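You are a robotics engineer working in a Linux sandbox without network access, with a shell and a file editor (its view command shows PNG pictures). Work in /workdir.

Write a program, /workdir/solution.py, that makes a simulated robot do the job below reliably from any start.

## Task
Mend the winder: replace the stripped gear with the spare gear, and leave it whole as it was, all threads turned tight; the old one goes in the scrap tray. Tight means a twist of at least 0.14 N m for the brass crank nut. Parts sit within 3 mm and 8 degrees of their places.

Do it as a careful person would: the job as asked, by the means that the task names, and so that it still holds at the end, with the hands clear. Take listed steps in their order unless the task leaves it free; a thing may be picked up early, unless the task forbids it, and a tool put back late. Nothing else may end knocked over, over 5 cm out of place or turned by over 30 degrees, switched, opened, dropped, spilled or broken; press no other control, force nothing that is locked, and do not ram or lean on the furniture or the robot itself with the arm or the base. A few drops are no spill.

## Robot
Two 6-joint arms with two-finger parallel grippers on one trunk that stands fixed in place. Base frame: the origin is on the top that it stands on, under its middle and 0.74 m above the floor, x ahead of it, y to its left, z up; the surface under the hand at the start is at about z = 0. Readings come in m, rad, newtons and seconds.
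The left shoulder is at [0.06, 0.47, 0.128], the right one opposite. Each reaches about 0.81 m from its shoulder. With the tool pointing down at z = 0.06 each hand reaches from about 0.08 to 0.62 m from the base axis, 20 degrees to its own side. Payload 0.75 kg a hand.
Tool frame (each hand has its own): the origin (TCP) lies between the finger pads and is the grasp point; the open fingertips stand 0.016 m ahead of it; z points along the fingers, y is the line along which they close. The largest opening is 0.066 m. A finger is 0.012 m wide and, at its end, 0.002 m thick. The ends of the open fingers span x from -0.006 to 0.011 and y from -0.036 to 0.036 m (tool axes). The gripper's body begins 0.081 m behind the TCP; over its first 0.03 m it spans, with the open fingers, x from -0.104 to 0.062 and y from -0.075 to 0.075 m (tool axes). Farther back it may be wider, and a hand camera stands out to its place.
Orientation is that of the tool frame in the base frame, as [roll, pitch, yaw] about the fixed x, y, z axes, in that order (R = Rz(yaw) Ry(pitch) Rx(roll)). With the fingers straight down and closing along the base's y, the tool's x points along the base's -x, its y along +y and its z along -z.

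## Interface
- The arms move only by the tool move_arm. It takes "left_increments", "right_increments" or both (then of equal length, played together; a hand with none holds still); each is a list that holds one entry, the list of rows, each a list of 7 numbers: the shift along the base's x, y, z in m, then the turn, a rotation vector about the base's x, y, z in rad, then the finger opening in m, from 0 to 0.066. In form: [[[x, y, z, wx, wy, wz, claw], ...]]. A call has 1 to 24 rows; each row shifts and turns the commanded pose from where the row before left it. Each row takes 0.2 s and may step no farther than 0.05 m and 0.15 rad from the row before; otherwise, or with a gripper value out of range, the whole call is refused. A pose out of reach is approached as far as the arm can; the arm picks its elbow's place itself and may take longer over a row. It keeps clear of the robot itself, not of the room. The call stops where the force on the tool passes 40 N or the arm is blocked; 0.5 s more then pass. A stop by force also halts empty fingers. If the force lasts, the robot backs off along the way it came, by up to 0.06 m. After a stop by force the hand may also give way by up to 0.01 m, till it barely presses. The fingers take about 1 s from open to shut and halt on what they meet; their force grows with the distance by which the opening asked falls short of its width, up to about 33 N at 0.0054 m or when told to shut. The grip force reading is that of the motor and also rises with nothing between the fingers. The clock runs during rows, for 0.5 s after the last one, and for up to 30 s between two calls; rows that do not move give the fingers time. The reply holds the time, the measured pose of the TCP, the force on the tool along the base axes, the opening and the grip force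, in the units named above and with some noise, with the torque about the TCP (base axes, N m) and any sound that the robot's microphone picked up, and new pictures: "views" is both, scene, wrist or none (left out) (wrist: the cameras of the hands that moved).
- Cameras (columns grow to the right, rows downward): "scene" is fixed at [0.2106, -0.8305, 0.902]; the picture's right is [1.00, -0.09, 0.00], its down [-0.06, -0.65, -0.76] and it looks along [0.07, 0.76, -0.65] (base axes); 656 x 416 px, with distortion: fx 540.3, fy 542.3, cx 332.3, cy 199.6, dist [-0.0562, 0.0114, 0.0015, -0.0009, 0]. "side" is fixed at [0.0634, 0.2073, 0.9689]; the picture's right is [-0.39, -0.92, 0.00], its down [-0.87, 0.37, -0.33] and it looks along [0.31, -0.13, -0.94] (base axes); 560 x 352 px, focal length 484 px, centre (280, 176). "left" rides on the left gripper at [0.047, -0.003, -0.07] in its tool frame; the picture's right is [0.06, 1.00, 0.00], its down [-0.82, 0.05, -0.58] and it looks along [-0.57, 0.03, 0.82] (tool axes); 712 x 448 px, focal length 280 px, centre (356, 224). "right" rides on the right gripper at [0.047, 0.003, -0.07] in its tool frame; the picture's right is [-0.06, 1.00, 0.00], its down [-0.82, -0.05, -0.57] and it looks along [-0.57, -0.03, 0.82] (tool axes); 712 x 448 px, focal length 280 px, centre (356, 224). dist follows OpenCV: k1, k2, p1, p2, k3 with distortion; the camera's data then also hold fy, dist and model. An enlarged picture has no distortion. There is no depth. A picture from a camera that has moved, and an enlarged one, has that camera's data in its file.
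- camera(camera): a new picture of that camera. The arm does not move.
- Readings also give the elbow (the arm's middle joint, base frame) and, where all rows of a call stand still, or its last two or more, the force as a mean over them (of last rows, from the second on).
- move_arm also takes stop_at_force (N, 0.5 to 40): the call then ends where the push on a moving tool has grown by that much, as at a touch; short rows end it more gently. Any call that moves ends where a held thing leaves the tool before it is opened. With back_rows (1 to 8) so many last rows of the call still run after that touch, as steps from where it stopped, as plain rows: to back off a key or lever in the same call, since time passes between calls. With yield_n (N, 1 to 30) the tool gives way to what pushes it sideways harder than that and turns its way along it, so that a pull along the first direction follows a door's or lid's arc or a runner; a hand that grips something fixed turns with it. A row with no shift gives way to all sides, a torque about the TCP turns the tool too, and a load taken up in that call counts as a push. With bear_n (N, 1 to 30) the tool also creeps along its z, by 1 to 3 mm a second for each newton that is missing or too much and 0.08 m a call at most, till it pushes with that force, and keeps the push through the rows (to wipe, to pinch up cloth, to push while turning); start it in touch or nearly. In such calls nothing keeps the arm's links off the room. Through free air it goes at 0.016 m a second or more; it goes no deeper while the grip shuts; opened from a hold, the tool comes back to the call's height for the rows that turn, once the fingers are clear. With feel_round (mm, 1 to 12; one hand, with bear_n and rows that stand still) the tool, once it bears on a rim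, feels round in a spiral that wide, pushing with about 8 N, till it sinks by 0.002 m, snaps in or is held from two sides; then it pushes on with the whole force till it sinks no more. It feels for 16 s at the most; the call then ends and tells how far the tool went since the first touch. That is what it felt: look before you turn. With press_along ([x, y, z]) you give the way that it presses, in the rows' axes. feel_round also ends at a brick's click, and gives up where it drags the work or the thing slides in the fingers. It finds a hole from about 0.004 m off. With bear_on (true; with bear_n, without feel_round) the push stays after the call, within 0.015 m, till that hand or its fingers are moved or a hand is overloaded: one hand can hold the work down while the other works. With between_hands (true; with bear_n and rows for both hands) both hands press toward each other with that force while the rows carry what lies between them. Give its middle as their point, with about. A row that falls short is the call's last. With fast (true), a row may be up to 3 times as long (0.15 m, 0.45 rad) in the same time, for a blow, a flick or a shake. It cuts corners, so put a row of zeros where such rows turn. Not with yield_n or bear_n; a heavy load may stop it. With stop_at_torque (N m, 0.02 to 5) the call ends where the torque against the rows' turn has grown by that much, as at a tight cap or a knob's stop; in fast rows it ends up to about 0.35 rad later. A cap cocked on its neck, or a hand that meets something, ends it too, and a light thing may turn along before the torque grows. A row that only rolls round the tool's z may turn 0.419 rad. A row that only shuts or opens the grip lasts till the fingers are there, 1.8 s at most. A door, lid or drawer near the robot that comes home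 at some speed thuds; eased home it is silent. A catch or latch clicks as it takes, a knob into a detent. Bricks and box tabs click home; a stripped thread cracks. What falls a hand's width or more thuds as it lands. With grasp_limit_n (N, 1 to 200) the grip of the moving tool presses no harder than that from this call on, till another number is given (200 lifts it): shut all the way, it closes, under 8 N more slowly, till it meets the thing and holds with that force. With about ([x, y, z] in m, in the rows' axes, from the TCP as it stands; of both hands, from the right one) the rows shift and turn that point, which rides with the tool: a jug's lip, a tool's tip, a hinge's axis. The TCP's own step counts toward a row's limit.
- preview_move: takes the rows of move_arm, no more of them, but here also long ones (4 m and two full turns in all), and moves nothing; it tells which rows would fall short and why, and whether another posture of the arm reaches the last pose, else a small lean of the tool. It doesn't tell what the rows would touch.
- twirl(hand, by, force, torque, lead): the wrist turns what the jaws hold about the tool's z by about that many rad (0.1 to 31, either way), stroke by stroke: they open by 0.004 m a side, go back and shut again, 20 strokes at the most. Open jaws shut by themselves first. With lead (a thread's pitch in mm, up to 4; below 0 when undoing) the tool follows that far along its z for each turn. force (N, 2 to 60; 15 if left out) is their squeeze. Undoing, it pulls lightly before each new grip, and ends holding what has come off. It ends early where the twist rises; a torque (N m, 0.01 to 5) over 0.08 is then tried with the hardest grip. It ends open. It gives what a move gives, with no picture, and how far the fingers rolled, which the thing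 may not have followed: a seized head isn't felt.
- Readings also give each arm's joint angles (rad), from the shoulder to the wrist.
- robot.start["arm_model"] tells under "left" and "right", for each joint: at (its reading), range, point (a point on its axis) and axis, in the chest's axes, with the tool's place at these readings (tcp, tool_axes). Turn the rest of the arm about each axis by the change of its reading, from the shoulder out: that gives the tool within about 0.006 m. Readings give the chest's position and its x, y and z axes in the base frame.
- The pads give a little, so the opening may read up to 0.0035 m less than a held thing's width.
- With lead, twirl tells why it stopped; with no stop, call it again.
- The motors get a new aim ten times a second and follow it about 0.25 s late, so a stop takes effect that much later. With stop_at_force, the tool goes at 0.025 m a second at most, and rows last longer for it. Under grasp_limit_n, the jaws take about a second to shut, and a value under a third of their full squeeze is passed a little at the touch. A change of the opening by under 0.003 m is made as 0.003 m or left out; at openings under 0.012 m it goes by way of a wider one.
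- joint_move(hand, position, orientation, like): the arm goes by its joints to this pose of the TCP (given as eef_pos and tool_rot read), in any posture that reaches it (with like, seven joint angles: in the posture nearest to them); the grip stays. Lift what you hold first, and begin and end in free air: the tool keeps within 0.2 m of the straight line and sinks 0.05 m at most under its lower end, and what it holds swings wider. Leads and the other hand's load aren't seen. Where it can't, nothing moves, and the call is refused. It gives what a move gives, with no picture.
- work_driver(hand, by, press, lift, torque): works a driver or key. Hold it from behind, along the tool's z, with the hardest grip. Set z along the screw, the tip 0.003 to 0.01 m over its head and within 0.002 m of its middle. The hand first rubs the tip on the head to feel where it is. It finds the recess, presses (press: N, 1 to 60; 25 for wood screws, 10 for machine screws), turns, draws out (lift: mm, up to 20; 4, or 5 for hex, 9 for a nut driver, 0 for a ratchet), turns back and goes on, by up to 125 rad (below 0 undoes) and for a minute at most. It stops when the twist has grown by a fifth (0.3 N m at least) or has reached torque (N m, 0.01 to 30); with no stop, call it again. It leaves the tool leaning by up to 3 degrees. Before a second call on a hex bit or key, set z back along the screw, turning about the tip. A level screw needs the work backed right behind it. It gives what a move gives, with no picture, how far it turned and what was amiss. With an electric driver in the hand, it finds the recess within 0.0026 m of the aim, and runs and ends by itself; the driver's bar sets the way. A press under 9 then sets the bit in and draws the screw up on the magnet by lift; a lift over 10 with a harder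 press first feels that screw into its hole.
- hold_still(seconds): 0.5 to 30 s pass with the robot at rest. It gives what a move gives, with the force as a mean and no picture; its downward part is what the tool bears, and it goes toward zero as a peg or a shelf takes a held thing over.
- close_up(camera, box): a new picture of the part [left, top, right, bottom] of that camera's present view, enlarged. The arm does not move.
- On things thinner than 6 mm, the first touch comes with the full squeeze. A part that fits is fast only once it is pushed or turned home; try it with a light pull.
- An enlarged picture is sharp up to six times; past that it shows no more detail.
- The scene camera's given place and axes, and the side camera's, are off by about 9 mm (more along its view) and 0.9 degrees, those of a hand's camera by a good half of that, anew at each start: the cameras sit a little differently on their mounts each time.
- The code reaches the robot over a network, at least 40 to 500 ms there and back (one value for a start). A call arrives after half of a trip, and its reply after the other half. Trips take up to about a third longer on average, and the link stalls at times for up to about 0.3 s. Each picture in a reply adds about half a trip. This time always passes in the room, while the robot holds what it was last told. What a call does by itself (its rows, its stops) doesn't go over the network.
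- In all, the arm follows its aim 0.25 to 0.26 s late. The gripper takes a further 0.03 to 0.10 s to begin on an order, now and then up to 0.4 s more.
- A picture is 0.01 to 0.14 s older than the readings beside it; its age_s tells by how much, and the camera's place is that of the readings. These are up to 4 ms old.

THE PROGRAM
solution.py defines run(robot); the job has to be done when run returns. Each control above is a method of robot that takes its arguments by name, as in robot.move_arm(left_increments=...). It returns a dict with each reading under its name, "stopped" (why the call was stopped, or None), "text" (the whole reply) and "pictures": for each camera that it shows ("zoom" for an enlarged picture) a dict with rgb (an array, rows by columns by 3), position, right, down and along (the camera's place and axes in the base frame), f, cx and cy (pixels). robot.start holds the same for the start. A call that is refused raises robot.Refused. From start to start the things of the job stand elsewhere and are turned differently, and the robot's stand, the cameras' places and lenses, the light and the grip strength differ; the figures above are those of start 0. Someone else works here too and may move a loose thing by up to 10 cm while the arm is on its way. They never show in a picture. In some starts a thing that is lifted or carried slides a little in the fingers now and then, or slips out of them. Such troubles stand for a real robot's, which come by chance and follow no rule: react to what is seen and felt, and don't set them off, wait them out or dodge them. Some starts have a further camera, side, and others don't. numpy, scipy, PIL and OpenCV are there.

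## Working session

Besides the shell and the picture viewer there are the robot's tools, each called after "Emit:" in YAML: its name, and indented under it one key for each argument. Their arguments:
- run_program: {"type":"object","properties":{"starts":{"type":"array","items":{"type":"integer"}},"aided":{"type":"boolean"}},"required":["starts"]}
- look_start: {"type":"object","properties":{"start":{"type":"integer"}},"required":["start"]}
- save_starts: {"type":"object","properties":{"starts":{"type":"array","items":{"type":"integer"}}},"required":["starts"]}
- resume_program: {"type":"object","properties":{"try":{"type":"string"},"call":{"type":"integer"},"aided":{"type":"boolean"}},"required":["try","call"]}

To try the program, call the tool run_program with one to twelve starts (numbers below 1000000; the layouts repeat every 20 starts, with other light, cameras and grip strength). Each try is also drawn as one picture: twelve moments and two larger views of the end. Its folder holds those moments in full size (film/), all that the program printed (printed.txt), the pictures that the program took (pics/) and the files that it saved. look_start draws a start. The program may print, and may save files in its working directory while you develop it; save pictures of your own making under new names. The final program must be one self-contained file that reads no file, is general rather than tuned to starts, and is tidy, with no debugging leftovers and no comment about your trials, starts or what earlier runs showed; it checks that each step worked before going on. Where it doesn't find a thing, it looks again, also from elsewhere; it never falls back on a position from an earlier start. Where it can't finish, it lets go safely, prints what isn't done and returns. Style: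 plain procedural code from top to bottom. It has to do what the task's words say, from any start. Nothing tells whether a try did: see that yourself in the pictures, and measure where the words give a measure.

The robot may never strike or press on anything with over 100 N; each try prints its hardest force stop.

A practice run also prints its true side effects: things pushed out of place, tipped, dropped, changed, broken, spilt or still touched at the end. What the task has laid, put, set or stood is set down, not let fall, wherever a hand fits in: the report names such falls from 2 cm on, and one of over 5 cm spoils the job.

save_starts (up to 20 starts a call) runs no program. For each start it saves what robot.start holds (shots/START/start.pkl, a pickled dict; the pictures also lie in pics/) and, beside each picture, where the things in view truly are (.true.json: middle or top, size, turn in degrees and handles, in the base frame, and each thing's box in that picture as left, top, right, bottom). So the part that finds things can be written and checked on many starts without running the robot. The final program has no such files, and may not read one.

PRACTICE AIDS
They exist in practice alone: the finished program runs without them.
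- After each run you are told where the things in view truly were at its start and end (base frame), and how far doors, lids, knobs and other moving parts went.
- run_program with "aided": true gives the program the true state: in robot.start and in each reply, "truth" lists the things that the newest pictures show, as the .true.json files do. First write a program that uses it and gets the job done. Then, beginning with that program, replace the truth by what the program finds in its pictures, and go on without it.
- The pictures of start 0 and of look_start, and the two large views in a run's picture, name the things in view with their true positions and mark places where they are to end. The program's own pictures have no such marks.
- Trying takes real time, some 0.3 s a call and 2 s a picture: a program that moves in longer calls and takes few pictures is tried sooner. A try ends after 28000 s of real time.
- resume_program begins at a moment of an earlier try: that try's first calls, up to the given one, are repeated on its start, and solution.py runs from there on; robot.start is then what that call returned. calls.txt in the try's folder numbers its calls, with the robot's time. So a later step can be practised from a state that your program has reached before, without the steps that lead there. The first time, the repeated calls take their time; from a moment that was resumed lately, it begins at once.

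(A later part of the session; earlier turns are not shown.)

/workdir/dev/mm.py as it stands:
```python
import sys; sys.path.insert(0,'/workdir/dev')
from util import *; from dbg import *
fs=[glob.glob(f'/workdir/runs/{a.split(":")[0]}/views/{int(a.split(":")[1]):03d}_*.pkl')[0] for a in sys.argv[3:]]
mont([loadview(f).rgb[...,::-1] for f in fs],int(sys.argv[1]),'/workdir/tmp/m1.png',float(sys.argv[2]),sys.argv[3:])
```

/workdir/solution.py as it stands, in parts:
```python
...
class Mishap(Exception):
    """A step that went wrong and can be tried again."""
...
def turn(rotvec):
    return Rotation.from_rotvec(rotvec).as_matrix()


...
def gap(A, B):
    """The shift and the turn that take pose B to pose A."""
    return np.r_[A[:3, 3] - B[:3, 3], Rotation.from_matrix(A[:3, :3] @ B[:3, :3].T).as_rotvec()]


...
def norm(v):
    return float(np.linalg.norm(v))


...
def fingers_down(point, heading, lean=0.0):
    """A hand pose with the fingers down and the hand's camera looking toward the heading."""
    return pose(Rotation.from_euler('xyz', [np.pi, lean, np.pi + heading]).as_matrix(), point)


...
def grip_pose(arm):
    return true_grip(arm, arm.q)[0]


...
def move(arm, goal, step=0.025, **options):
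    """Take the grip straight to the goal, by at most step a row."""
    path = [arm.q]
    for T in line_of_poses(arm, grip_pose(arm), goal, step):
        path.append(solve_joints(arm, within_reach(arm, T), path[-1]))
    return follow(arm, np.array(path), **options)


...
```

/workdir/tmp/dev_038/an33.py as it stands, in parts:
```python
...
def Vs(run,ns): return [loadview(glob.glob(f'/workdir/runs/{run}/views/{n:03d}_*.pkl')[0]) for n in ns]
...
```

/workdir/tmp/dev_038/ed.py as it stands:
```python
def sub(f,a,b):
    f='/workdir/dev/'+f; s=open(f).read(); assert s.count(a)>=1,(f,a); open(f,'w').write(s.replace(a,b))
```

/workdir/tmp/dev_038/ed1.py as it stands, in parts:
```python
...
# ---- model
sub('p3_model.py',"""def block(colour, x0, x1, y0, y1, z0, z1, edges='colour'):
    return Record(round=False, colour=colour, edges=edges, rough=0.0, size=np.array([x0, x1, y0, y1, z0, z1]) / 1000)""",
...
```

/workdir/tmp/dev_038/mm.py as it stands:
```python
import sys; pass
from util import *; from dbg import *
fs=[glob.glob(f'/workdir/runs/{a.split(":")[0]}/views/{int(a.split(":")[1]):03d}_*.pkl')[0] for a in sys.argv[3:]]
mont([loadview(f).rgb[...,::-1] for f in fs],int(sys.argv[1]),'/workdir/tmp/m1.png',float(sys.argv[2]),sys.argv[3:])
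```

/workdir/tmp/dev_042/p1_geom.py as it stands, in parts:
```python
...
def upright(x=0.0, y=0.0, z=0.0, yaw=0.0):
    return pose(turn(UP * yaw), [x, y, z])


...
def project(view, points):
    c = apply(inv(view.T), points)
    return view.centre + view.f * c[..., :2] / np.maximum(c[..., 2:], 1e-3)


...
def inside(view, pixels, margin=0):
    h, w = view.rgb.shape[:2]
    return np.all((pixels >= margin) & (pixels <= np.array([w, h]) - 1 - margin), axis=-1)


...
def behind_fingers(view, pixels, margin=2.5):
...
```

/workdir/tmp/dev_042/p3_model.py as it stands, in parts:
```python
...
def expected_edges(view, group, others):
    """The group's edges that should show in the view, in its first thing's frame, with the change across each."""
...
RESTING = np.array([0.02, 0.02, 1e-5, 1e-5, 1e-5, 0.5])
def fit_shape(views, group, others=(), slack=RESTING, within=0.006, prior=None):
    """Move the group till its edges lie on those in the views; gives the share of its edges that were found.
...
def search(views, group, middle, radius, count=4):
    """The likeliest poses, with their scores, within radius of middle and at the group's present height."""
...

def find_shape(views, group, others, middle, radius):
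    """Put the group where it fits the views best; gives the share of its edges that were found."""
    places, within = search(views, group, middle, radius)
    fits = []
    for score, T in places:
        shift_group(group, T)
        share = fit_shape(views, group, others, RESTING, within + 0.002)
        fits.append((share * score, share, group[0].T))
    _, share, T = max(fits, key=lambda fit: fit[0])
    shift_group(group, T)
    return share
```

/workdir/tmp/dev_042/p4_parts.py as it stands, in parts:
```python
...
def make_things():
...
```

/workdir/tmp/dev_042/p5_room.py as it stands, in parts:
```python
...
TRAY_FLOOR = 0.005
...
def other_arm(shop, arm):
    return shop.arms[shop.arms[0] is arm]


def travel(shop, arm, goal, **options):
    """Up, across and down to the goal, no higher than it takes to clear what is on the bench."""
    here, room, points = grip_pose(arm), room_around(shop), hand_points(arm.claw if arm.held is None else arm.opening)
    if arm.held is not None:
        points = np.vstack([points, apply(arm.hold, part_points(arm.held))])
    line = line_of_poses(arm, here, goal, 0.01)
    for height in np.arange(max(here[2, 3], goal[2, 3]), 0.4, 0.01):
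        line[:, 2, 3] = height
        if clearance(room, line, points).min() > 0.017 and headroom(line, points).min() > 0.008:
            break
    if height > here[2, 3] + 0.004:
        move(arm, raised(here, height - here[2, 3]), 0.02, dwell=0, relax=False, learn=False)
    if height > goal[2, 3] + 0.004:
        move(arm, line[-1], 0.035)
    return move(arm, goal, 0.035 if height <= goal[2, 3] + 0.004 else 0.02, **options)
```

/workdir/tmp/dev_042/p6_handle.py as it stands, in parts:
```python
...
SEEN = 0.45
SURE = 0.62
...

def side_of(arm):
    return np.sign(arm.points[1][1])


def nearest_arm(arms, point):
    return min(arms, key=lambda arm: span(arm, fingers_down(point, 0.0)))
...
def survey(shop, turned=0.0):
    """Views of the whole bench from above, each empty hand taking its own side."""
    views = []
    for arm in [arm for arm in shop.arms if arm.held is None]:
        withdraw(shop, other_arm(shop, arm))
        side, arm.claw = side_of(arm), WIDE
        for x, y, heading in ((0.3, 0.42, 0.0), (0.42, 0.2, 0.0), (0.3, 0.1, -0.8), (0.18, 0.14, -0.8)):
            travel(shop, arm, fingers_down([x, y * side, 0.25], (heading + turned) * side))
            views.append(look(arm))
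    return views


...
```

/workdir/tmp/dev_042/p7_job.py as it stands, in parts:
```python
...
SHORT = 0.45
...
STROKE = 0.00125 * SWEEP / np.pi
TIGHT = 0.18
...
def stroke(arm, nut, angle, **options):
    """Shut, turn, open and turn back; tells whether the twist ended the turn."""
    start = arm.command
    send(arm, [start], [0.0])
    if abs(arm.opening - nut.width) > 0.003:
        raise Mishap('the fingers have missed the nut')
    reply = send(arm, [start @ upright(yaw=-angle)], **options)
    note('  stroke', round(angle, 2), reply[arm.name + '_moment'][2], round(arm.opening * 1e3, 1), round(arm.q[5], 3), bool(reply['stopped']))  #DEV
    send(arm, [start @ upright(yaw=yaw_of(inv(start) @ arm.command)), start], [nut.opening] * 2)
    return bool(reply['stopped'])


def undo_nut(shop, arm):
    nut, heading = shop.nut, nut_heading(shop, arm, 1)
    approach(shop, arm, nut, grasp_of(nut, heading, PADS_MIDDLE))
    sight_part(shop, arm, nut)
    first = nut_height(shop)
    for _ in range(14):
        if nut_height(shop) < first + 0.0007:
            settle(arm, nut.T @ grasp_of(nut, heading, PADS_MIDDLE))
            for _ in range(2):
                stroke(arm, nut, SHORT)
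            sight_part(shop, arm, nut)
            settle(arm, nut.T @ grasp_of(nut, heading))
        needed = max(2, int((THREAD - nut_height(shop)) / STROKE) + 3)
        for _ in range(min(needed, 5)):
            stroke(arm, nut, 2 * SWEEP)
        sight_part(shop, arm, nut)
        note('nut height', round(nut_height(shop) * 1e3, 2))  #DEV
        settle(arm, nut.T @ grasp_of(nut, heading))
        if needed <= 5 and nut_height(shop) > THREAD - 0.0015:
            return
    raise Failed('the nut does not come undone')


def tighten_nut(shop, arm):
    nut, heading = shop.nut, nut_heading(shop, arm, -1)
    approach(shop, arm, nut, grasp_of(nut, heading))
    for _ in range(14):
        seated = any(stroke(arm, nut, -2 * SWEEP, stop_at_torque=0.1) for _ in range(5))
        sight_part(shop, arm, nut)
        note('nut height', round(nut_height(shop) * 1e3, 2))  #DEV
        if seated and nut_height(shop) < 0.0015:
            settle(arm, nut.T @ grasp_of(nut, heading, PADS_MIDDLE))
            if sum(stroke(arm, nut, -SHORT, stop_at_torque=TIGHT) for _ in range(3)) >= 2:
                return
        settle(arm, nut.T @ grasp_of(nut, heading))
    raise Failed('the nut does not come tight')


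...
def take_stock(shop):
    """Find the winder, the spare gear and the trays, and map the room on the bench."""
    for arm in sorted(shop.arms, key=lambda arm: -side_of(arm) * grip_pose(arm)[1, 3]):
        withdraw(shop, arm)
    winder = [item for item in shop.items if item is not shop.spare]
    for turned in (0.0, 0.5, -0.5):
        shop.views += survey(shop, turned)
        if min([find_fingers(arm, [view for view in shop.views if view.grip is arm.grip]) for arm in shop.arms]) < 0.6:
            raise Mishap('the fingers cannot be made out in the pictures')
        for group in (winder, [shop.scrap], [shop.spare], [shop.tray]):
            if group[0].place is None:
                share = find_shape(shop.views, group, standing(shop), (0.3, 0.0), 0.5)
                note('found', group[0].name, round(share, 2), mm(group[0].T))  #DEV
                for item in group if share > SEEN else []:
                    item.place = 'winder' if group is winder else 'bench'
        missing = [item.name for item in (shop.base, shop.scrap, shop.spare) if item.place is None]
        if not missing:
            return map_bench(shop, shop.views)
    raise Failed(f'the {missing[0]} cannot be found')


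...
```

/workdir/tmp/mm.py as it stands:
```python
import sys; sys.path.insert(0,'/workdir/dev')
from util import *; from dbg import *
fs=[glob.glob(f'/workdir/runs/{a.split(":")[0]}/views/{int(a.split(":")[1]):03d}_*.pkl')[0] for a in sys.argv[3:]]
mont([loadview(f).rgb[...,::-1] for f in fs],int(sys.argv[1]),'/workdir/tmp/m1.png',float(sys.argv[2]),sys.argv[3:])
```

```bash
cd /workdir; grep -h " found " runs/031_start35/out.txt runs/03[689]_start35/out.txt; echo; for n in winder "scrap tray" "spare gear" "blue tray"; do echo $n; grep -h " found $n" runs/03*/out.txt | sed "s/.*found $n //" | awk '{print $1}' | sort -n | head -6 | tr '\n' ' '; echo; done; cat runs/040_start56/printed.txt; cat runs/040_start54/printed.txt
```

```text
23 v8 found winder 0.86 [311.5 -100.9 0.0 | -0.0 0.0 -136.8]
23 v8 found scrap tray 0.85 [443.6 -298.2 0.0 | -0.0 0.0 88.4]
23 v8 found spare gear 0.78 [221.0 -317.3 5.0 | 0.0 0.0 -0.0]
23 v8 found blue tray 0.92 [313.7 249.6 0.0 | -0.0 -0.0 -75.3]
23 v8 found winder 0.86 [311.5 -100.9 0.0 | -0.0 0.0 -136.8]
23 v8 found scrap tray 0.84 [443.7 -298.2 0.0 | 0.0 -0.0 -91.5]
23 v8 found spare gear 0.79 [221.0 -317.5 5.0 | 0.0 -0.0 -0.0]
23 v8 found blue tray 0.92 [313.7 249.7 0.0 | -0.0 -0.0 -75.4]
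24 v8 found winder 0.85 [311.5 -100.9 0.0 | -0.0 0.0 -136.8]
24 v8 found scrap tray 0.85 [443.7 -298.2 0.0 | 0.0 -0.0 -91.6]
24 v8 found spare gear 0.76 [221.1 -317.3 5.0 | 0.0 -0.0 0.0]
24 v8 found blue tray 0.92 [313.7 249.6 0.0 | 0.0 0.0 104.7]
702 v254 FAILED the cone cannot be found   File "solution.py", line 1892, in run
22 v8 found winder 0.86 [311.5 -100.9 0.0 | -0.0 0.0 -136.8]
22 v8 found scrap tray 0.84 [443.7 -298.2 0.0 | -0.0 0.0 88.4]
22 v8 found spare gear 0.77 [220.9 -317.4 5.0 | 0.0 0.0 0.0]
22 v8 found blue tray 0.92 [313.7 249.6 0.0 | 0.0 0.0 104.6]

winder
0.77 0.77 0.8 0.81 0.81 0.81 
scrap tray
0.66 0.67 0.69 0.69 0.7 0.7 
spare gear
0.71 0.71 0.73 0.73 0.74 0.74 
blue tray
0.84 0.85 0.9 0.9 0.91 0.92 
the nut has stuck; trying again
The winder is mended, and the stripped gear is in the scrap tray.
the scrap tray is not where it was; trying again
the stripped gear is not where it was; trying again
the left arm was stopped: stopped in row 2 (left hand): the force on the tool passed its limit at 42 N (the readings are from after the stop); the commanded pose is now the measured one; trying again
The winder is mended, and the stripped gear is in the scrap tray.
```

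```bash
cd /workdir/dev; cat > an46.py <<'EOF'
from an33 import *
for run in ('031_start35','039_start35'):
    vs=Vs(run,range(1,9)); p=np.array([0.221,-0.3173,0.015])
    for v in vs:
        px=project(v,p[None]); print(run,v.exact,px.round(),inside(v,px),behind_fingers(v,px))
    shop=make_things(); shop.spare.T=upright(z=TRAY_FLOOR)
    print([(round(s,2),mm(T)) for s,T in search(vs,[shop.spare],(0.3,0),0.5)[0]])
    shop.spare.T=upright(0.221,-0.3173,TRAY_FLOOR); print(fit_shape(vs,[shop.spare],[],RESTING,0.005))
EOF
python3 an46.py; python3 mm.py 2 1.0 031_start35:5 031_start35:6 031_start35:7 031_start35:8
```

```text
031_start35 True [[-564.  -78.]] [False] [False]
031_start35 True [[-502. -350.]] [False] [False]
031_start35 True [[117. 246.]] [ True] [ True]
031_start35 True [[180. 293.]] [ True] [ True]
031_start35 True [[468. -25.]] [False] [False]
031_start35 True [[ 159. -244.]] [False] [False]
031_start35 True [[ 185. -279.]] [False] [False]
031_start35 True [[166. -34.]] [False] [False]
[(0.4, '[348.0 -18.0 5.0 | 0.0 0.0 0.0]'), (0.34, '[16.5 -87.0 5.0 | 0.0 0.0 0.0]'), (0.33, '[526.5 -261.0 5.0 | 0.0 0.0 0.0]'), (0.33, '[525.0 25.5 5.0 | 0.0 0.0 0.0]')]
0.42857142857142855
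039_start35 True [[-565.  -76.]] [False] [False]
039_start35 True [[-517. -351.]] [False] [False]
039_start35 True [[118. 245.]] [ True] [ True]
039_start35 True [[179. 294.]] [ True] [ True]
039_start35 True [[468. -27.]] [False] [False]
039_start35 True [[ 158. -248.]] [False] [False]
039_start35 True [[ 185. -278.]] [False] [False]
039_start35 True [[167. -35.]] [False] [False]
[(0.39, '[346.5 -16.5 5.0 | 0.0 0.0 0.0]'), (0.34, '[16.5 -88.5 5.0 | 0.0 0.0 0.0]'), (0.34, '[525.0 25.5 5.0 | 0.0 0.0 0.0]'), (0.33, '[526.5 -261.0 5.0 | 0.0 0.0 0.0]')]
0.35714285714285715
```

View /workdir/tmp/m1.png

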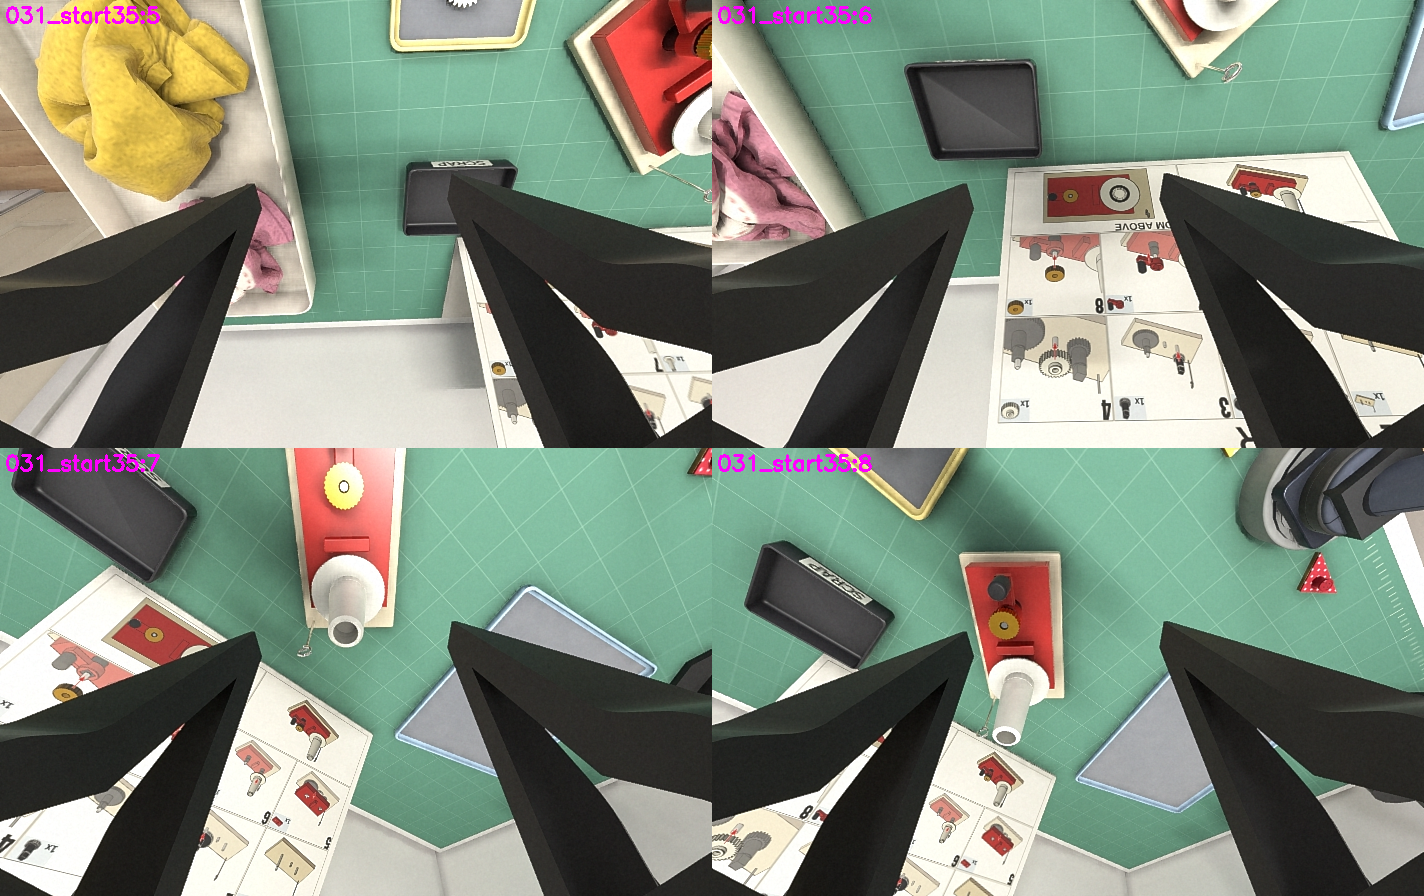

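```bash
cd /workdir; for f in runs/03[179]_*/out.txt; do echo -n "$(echo $f | cut -d/ -f2): "; awk '/== take the nut off/{p=1} /== take the crank off/{p=0} p && /nut height/{printf "%s ", $5} p && /stroke/{n++} END{print "strokes", n}' $f; done; grep -n "travel(" dev/p[1-7]_*.py | grep -v p3_old | cut -c1-170; grep -n "withdraw(" dev/p[1-7]_*.py
```

```text
031_start21: 2.32 3.89 5.38 6.89 7.95 strokes 27
031_start23: 2.29 4.27 6.12 7.87 8.46 strokes 25
031_start28: 2.39 4.26 5.96 7.44 8.26 strokes 26
031_start30: 2.07 3.82 5.47 6.9 7.87 strokes 27
031_start34: 2.23 3.7 5.34 6.94 7.82 strokes 27
031_start35: 2.2 4.0 5.67 7.14 7.86 strokes 27
031_start36: 2.84 4.39 6.02 7.51 8.34 strokes 25
031_start37: 2.72 4.63 5.97 7.62 8.68 strokes 25
031_start38: 2.16 4.01 5.71 7.34 8.22 strokes 26
031_start39: 1.41 3.35 4.95 6.52 7.6 7.56 strokes 30
031_start45: 2.49 4.02 5.65 7.19 8.16 strokes 26
037_start40: 1.93 3.78 5.27 7.2 8.16 strokes 26
037_start41: 2.23 3.77 5.23 6.79 7.74 7.79 strokes 30
037_start42: 2.3 3.92 5.57 7.19 8.12 strokes 26
037_start43: 2.24 3.85 5.57 7.1 7.76 strokes 27
037_start44: 2.64 4.2 5.77 7.3 8.21 strokes 26
037_start46: 2.8 4.53 6.27 7.57 8.67 strokes 25
037_start47: 2.06 3.91 5.62 7.05 8.05 strokes 27
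037_start48: 2.45 3.98 5.41 7.0 7.89 strokes 27
037_start49: 2.41 3.91 5.74 7.16 8.27 strokes 26
037_start50: 2.45 3.94 5.58 7.4 8.18 strokes 26
037_start51: 2.44 3.99 5.48 7.0 7.93 strokes 27
037_start52: 2.26 4.15 5.87 7.35 8.4 strokes 26
039_start20: 2.19 3.65 5.26 6.8 7.73 7.84 7.89 strokes 35
039_start21: 2.29 3.8 5.37 7.03 7.81 strokes 27
039_start22: 2.96 4.66 6.13 7.76 8.63 strokes 25
039_start24: 2.26 3.84 5.35 6.87 7.91 strokes 27
039_start26: 2.32 3.97 5.63 7.2 8.1 8.01 strokes 31
039_start27: 1.96 3.76 5.38 7.19 8.05 7.96 strokes 31
039_start30: 2.14 3.96 5.51 7.14 7.91 strokes 27
039_start35: 2.15 3.72 5.65 7.23 8.05 8.17 strokes 30
dev/p5_room.py:166:def travel(shop, arm, goal, **options):
dev/p6_handle.py:166:        travel(shop, arm, rest)
dev/p6_handle.py:176:            travel(shop, arm, fingers_down([x, y * side, 0.25], (heading + turned) * side))
dev/p6_handle.py:189:        travel(shop, arm, fingers_down([*place[:2], 0.2], heading))
dev/p6_handle.py:345:        travel(shop, arm, short_by(HOVER))
dev/p6_handle.py:429:    travel(shop, arm, raised(spot, 0.02) @ inv(arm.hold))
dev/p6_handle.py:469:    travel(shop, arm, raised(spot, 0.07) @ inv(arm.hold))
dev/p6_handle.py:506:        travel(shop, arm, seat_of(shop, item) @ turned @ lookout @ inv(arm.hold))
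dev/p6_handle.py:510:            travel(shop, arm, seat @ above @ inv(arm.hold))
dev/p7_job.py:126:    travel(shop, arm, fingers_down(top + apply(upright(yaw=heading), [0.01, 0, 0.035]), heading))
dev/p6_handle.py:162:def withdraw(shop, arm):
dev/p6_handle.py:173:        withdraw(shop, other_arm(shop, arm))
dev/p6_handle.py:184:    withdraw(shop, other_arm(shop, arm))
dev/p6_handle.py:342:    withdraw(shop, other_arm(shop, arm))
dev/p6_handle.py:467:    withdraw(shop, other_arm(shop, arm))
dev/p6_handle.py:501:    withdraw(shop, other_arm(shop, arm))
dev/p7_job.py:96:        withdraw(shop, arm)
dev/p7_job.py:169:    withdraw(shop, arm)
```

```bash
cd /workdir/dev; cat > ed5.py <<'EOF'
from ed import sub
sub('p3_model.py','''def find_shape(views, group, others, middle, radius):
    """Put the group where it fits the views best; gives the share of its edges that were found."""
''','''def in_sight(views, group, others):
    """The share of the group's edges that the other things do not hide."""
    shown, whole = (sum(len(expected_edges(view, group, things).points) for view in views) for things in (others, []))
    return min(shown / max(whole, 1), 1.0)


def find_shape(views, group, others, middle, radius):
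    """Put the group where it fits the views best; gives the share of its edges that were found."""
''')
sub('p3_model.py','''        share = fit_shape(views, group, others, RESTING, within + 0.002)
        fits.append((share * score''','''        share = fit_shape(views, group, others, RESTING, within + 0.002) * in_sight(views, group, others)
        fits.append((share * score''')
sub('p5_room.py','def travel(shop, arm, goal, **options):','def cross_over(shop, arm, goal):')
sub('p5_room.py','''    return move(arm, goal, 0.035 if height <= goal[2, 3] + 0.004 else 0.02, **options)
''','''    move(arm, goal, 0.035 if height <= goal[2, 3] + 0.004 else 0.02)


def side_of(arm):
    return np.sign(arm.points[1][1])


def withdraw(shop, arm):
    """Take the hand up and out to its own side."""
    rest = fingers_down([0.25, 0.45 * side_of(arm), 0.25], 0.0)
    if norm(gap(rest, grip_pose(arm))[:3]) > 0.03:
        cross_over(shop, arm, rest)
    if norm(gap(rest, grip_pose(arm))[:3]) > 0.06:
        raise Mishap(f'the {arm.name} hand has not got out of the way')


def travel(shop, arm, goal):
    """Take the hand to the goal, once the other one is out of the way."""
    withdraw(shop, other_arm(shop, arm))
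    cross_over(shop, arm, goal)
''')
sub('p6_handle.py','''def side_of(arm):
    return np.sign(arm.points[1][1])


''','')
sub('p6_handle.py','''def withdraw(shop, arm):
    """Take the hand up and out to its own side."""
    rest = fingers_down([0.25, 0.45 * side_of(arm), 0.25], 0.0)
    if norm(gap(rest, grip_pose(arm))[:3]) > 0.03:
        travel(shop, arm, rest)


''','')
sub('p6_handle.py','''        withdraw(shop, other_arm(shop, arm))
        side, arm.claw''','''        side, arm.claw''')
sub('p6_handle.py','''    withdraw(shop, other_arm(shop, arm))
''','')
sub('p6_handle.py','''    views = []
    for arm in [arm for arm in shop.arms if arm.held is None]:''','''    views, lookouts = [], ((0.3, 0.42, 0.0), (0.42, 0.2, 0.0), (0.3, 0.1, -0.8), (0.18, 0.14, -0.8), (0.21, 0.32, 0.0))
    for arm in [arm for arm in shop.arms if arm.held is None]:''')
sub('p6_handle.py','''for x, y, heading in ((0.3, 0.42, 0.0), (0.42, 0.2, 0.0), (0.3, 0.1, -0.8), (0.18, 0.14, -0.8)):''','for x, y, heading in lookouts:')
sub('p7_job.py','''    for turned in (0.0, 0.5, -0.5):
        shop.views''','''    for turned, enough in ((0.0, SURE), (0.5, (SURE + SEEN) / 2), (-0.5, SEEN)):
        shop.views''')
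sub('p7_job.py','for item in group if share > SEEN else []:','for item in group if share > enough else []:')
sub('p7_job.py','''/ STROKE) + 3)
        for _ in range(min(needed, 5)):''','''/ STROKE) + 4)
        for _ in range(min(needed, 6)):''')
sub('p7_job.py','if needed <= 5 and','if needed <= 6 and')
sub('p7_job.py','''turn back; tells whether the twist ended the turn."""''','''turn back; gives the twist at which the turn was stopped, or else 0."""''')
sub('p7_job.py','''    return bool(reply['stopped'])
''','''    return abs(reply[arm.name + '_moment'][2]) if reply['stopped'] else 0.0
''')
sub('p7_job.py','''            if sum(stroke(arm, nut, -SHORT, stop_at_torque=TIGHT) for _ in range(3)) >= 2:
                return
''','''            twists = [stroke(arm, nut, -SHORT, stop_at_torque=TIGHT) for _ in range(3)]
            if np.count_nonzero(twists) >= 2:
                print(f'The nut has withstood a twist of {max(twists):.2f} N m.')
                return
''')
EOF
PYTHONPATH=. python3 ed5.py; for f in p3_model p5_room p6_handle p7_job; do diff ../tmp/dev_042/$f.py $f.py; done; python3 build.py final; python3 lint.py | grep -v "unused local"; awk 'length>120' ../solution.py; grep -h stroke ../runs/037_start4[0-4]/out.txt | grep -- "-0.45"
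```

```text
232a233,238
> def in_sight(views, group, others):
>     """The share of the group's edges that the other things do not hide."""
>     shown, whole = (sum(len(expected_edges(view, group, things).points) for view in views) for things in (others, []))
>     return min(shown / max(whole, 1), 1.0)
> 
> 
239c245
<         share = fit_shape(views, group, others, RESTING, within + 0.002)
---
>         share = fit_shape(views, group, others, RESTING, within + 0.002) * in_sight(views, group, others)
166c166
< def travel(shop, arm, goal, **options):
---
> def cross_over(shop, arm, goal):
180c180,199
<     return move(arm, goal, 0.035 if height <= goal[2, 3] + 0.004 else 0.02, **options)
---
>     move(arm, goal, 0.035 if height <= goal[2, 3] + 0.004 else 0.02)
> 
> 
> def side_of(arm):
>     return np.sign(arm.points[1][1])
> 
> 
> def withdraw(shop, arm):
>     """Take the hand up and out to its own side."""
>     rest = fingers_down([0.25, 0.45 * side_of(arm), 0.25], 0.0)
>     if norm(gap(rest, grip_pose(arm))[:3]) > 0.03:
>         cross_over(shop, arm, rest)
>     if norm(gap(rest, grip_pose(arm))[:3]) > 0.06:
>         raise Mishap(f'the {arm.name} hand has not got out of the way')
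> 
> 
> def travel(shop, arm, goal):
>     """Take the hand to the goal, once the other one is out of the way."""
>     withdraw(shop, other_arm(shop, arm))
>     cross_over(shop, arm, goal)
154,157d153
< def side_of(arm):
<     return np.sign(arm.points[1][1])
< 
< 
162,168d157
< def withdraw(shop, arm):
<     """Take the hand up and out to its own side."""
<     rest = fingers_down([0.25, 0.45 * side_of(arm), 0.25], 0.0)
<     if norm(gap(rest, grip_pose(arm))[:3]) > 0.03:
<         travel(shop, arm, rest)
< 
< 
171c160
<     views = []
---
>     views, lookouts = [], ((0.3, 0.42, 0.0), (0.42, 0.2, 0.0), (0.3, 0.1, -0.8), (0.18, 0.14, -0.8), (0.21, 0.32, 0.0))
173d161
<         withdraw(shop, other_arm(shop, arm))
175c163
<         for x, y, heading in ((0.3, 0.42, 0.0), (0.42, 0.2, 0.0), (0.3, 0.1, -0.8), (0.18, 0.14, -0.8)):
---
>         for x, y, heading in lookouts:
184d171
<     withdraw(shop, other_arm(shop, arm))
342d328
<     withdraw(shop, other_arm(shop, arm))
467d452
<     withdraw(shop, other_arm(shop, arm))
501d485
<     withdraw(shop, other_arm(shop, arm))
29c29
<     """Shut, turn, open and turn back; tells whether the twist ended the turn."""
---
>     """Shut, turn, open and turn back; gives the twist at which the turn was stopped, or else 0."""
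37c37
<     return bool(reply['stopped'])
---
>     return abs(reply[arm.name + '_moment'][2]) if reply['stopped'] else 0.0
52,53c52,53
<         needed = max(2, int((THREAD - nut_height(shop)) / STROKE) + 3)
<         for _ in range(min(needed, 5)):
---
>         needed = max(2, int((THREAD - nut_height(shop)) / STROKE) + 4)
>         for _ in range(min(needed, 6)):
58c58
<         if needed <= 5 and nut_height(shop) > THREAD - 0.0015:
---
>         if needed <= 6 and nut_height(shop) > THREAD - 0.0015:
72c72,74
<             if sum(stroke(arm, nut, -SHORT, stop_at_torque=TIGHT) for _ in range(3)) >= 2:
---
>             twists = [stroke(arm, nut, -SHORT, stop_at_torque=TIGHT) for _ in range(3)]
>             if np.count_nonzero(twists) >= 2:
>                 print(f'The nut has withstood a twist of {max(twists):.2f} N m.')
98c100
<     for turned in (0.0, 0.5, -0.5):
---
>     for turned, enough in ((0.0, SURE), (0.5, (SURE + SEEN) / 2), (-0.5, SEEN)):
106c108
<                 for item in group if share > SEEN else []:
---
>                 for item in group if share > enough else []:
1873 lines
undefined set()
unused {'run'}
long []
666 v139   stroke -0.45 -0.24 28.2 0.393 True
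669 v139   stroke -0.45 -0.24 28.1 0.452 True
672 v139   stroke -0.45 -0.26 28.2 0.408 True
636 v144   stroke -0.45 -0.26 28.6 -0.185 True
639 v144   stroke -0.45 -0.23 28.4 -0.139 True
642 v144   stroke -0.45 -0.19 28.4 -0.145 True
610 v148   stroke -0.45 -0.25 28.6 -0.126 True
613 v148   stroke -0.45 -0.24 28.3 0.056 True
616 v148   stroke -0.45 -0.26 28.6 0.007 True
677 v145   stroke -0.45 -0.21 28.5 0.466 True
680 v145   stroke -0.45 -0.21 28.1 0.562 True
683 v145   stroke -0.45 -0.3 28.5 0.4 True
591 v139   stroke -0.45 -0.2 28.5 -0.131 True
594 v139   stroke -0.45 -0.24 28.5 -0.163 True
597 v139   stroke -0.45 -0.2 28.5 -0.163 True
```

```bash
cd /workdir; cp solution.py tmp/final_043.py
```

```text
(no output)
```

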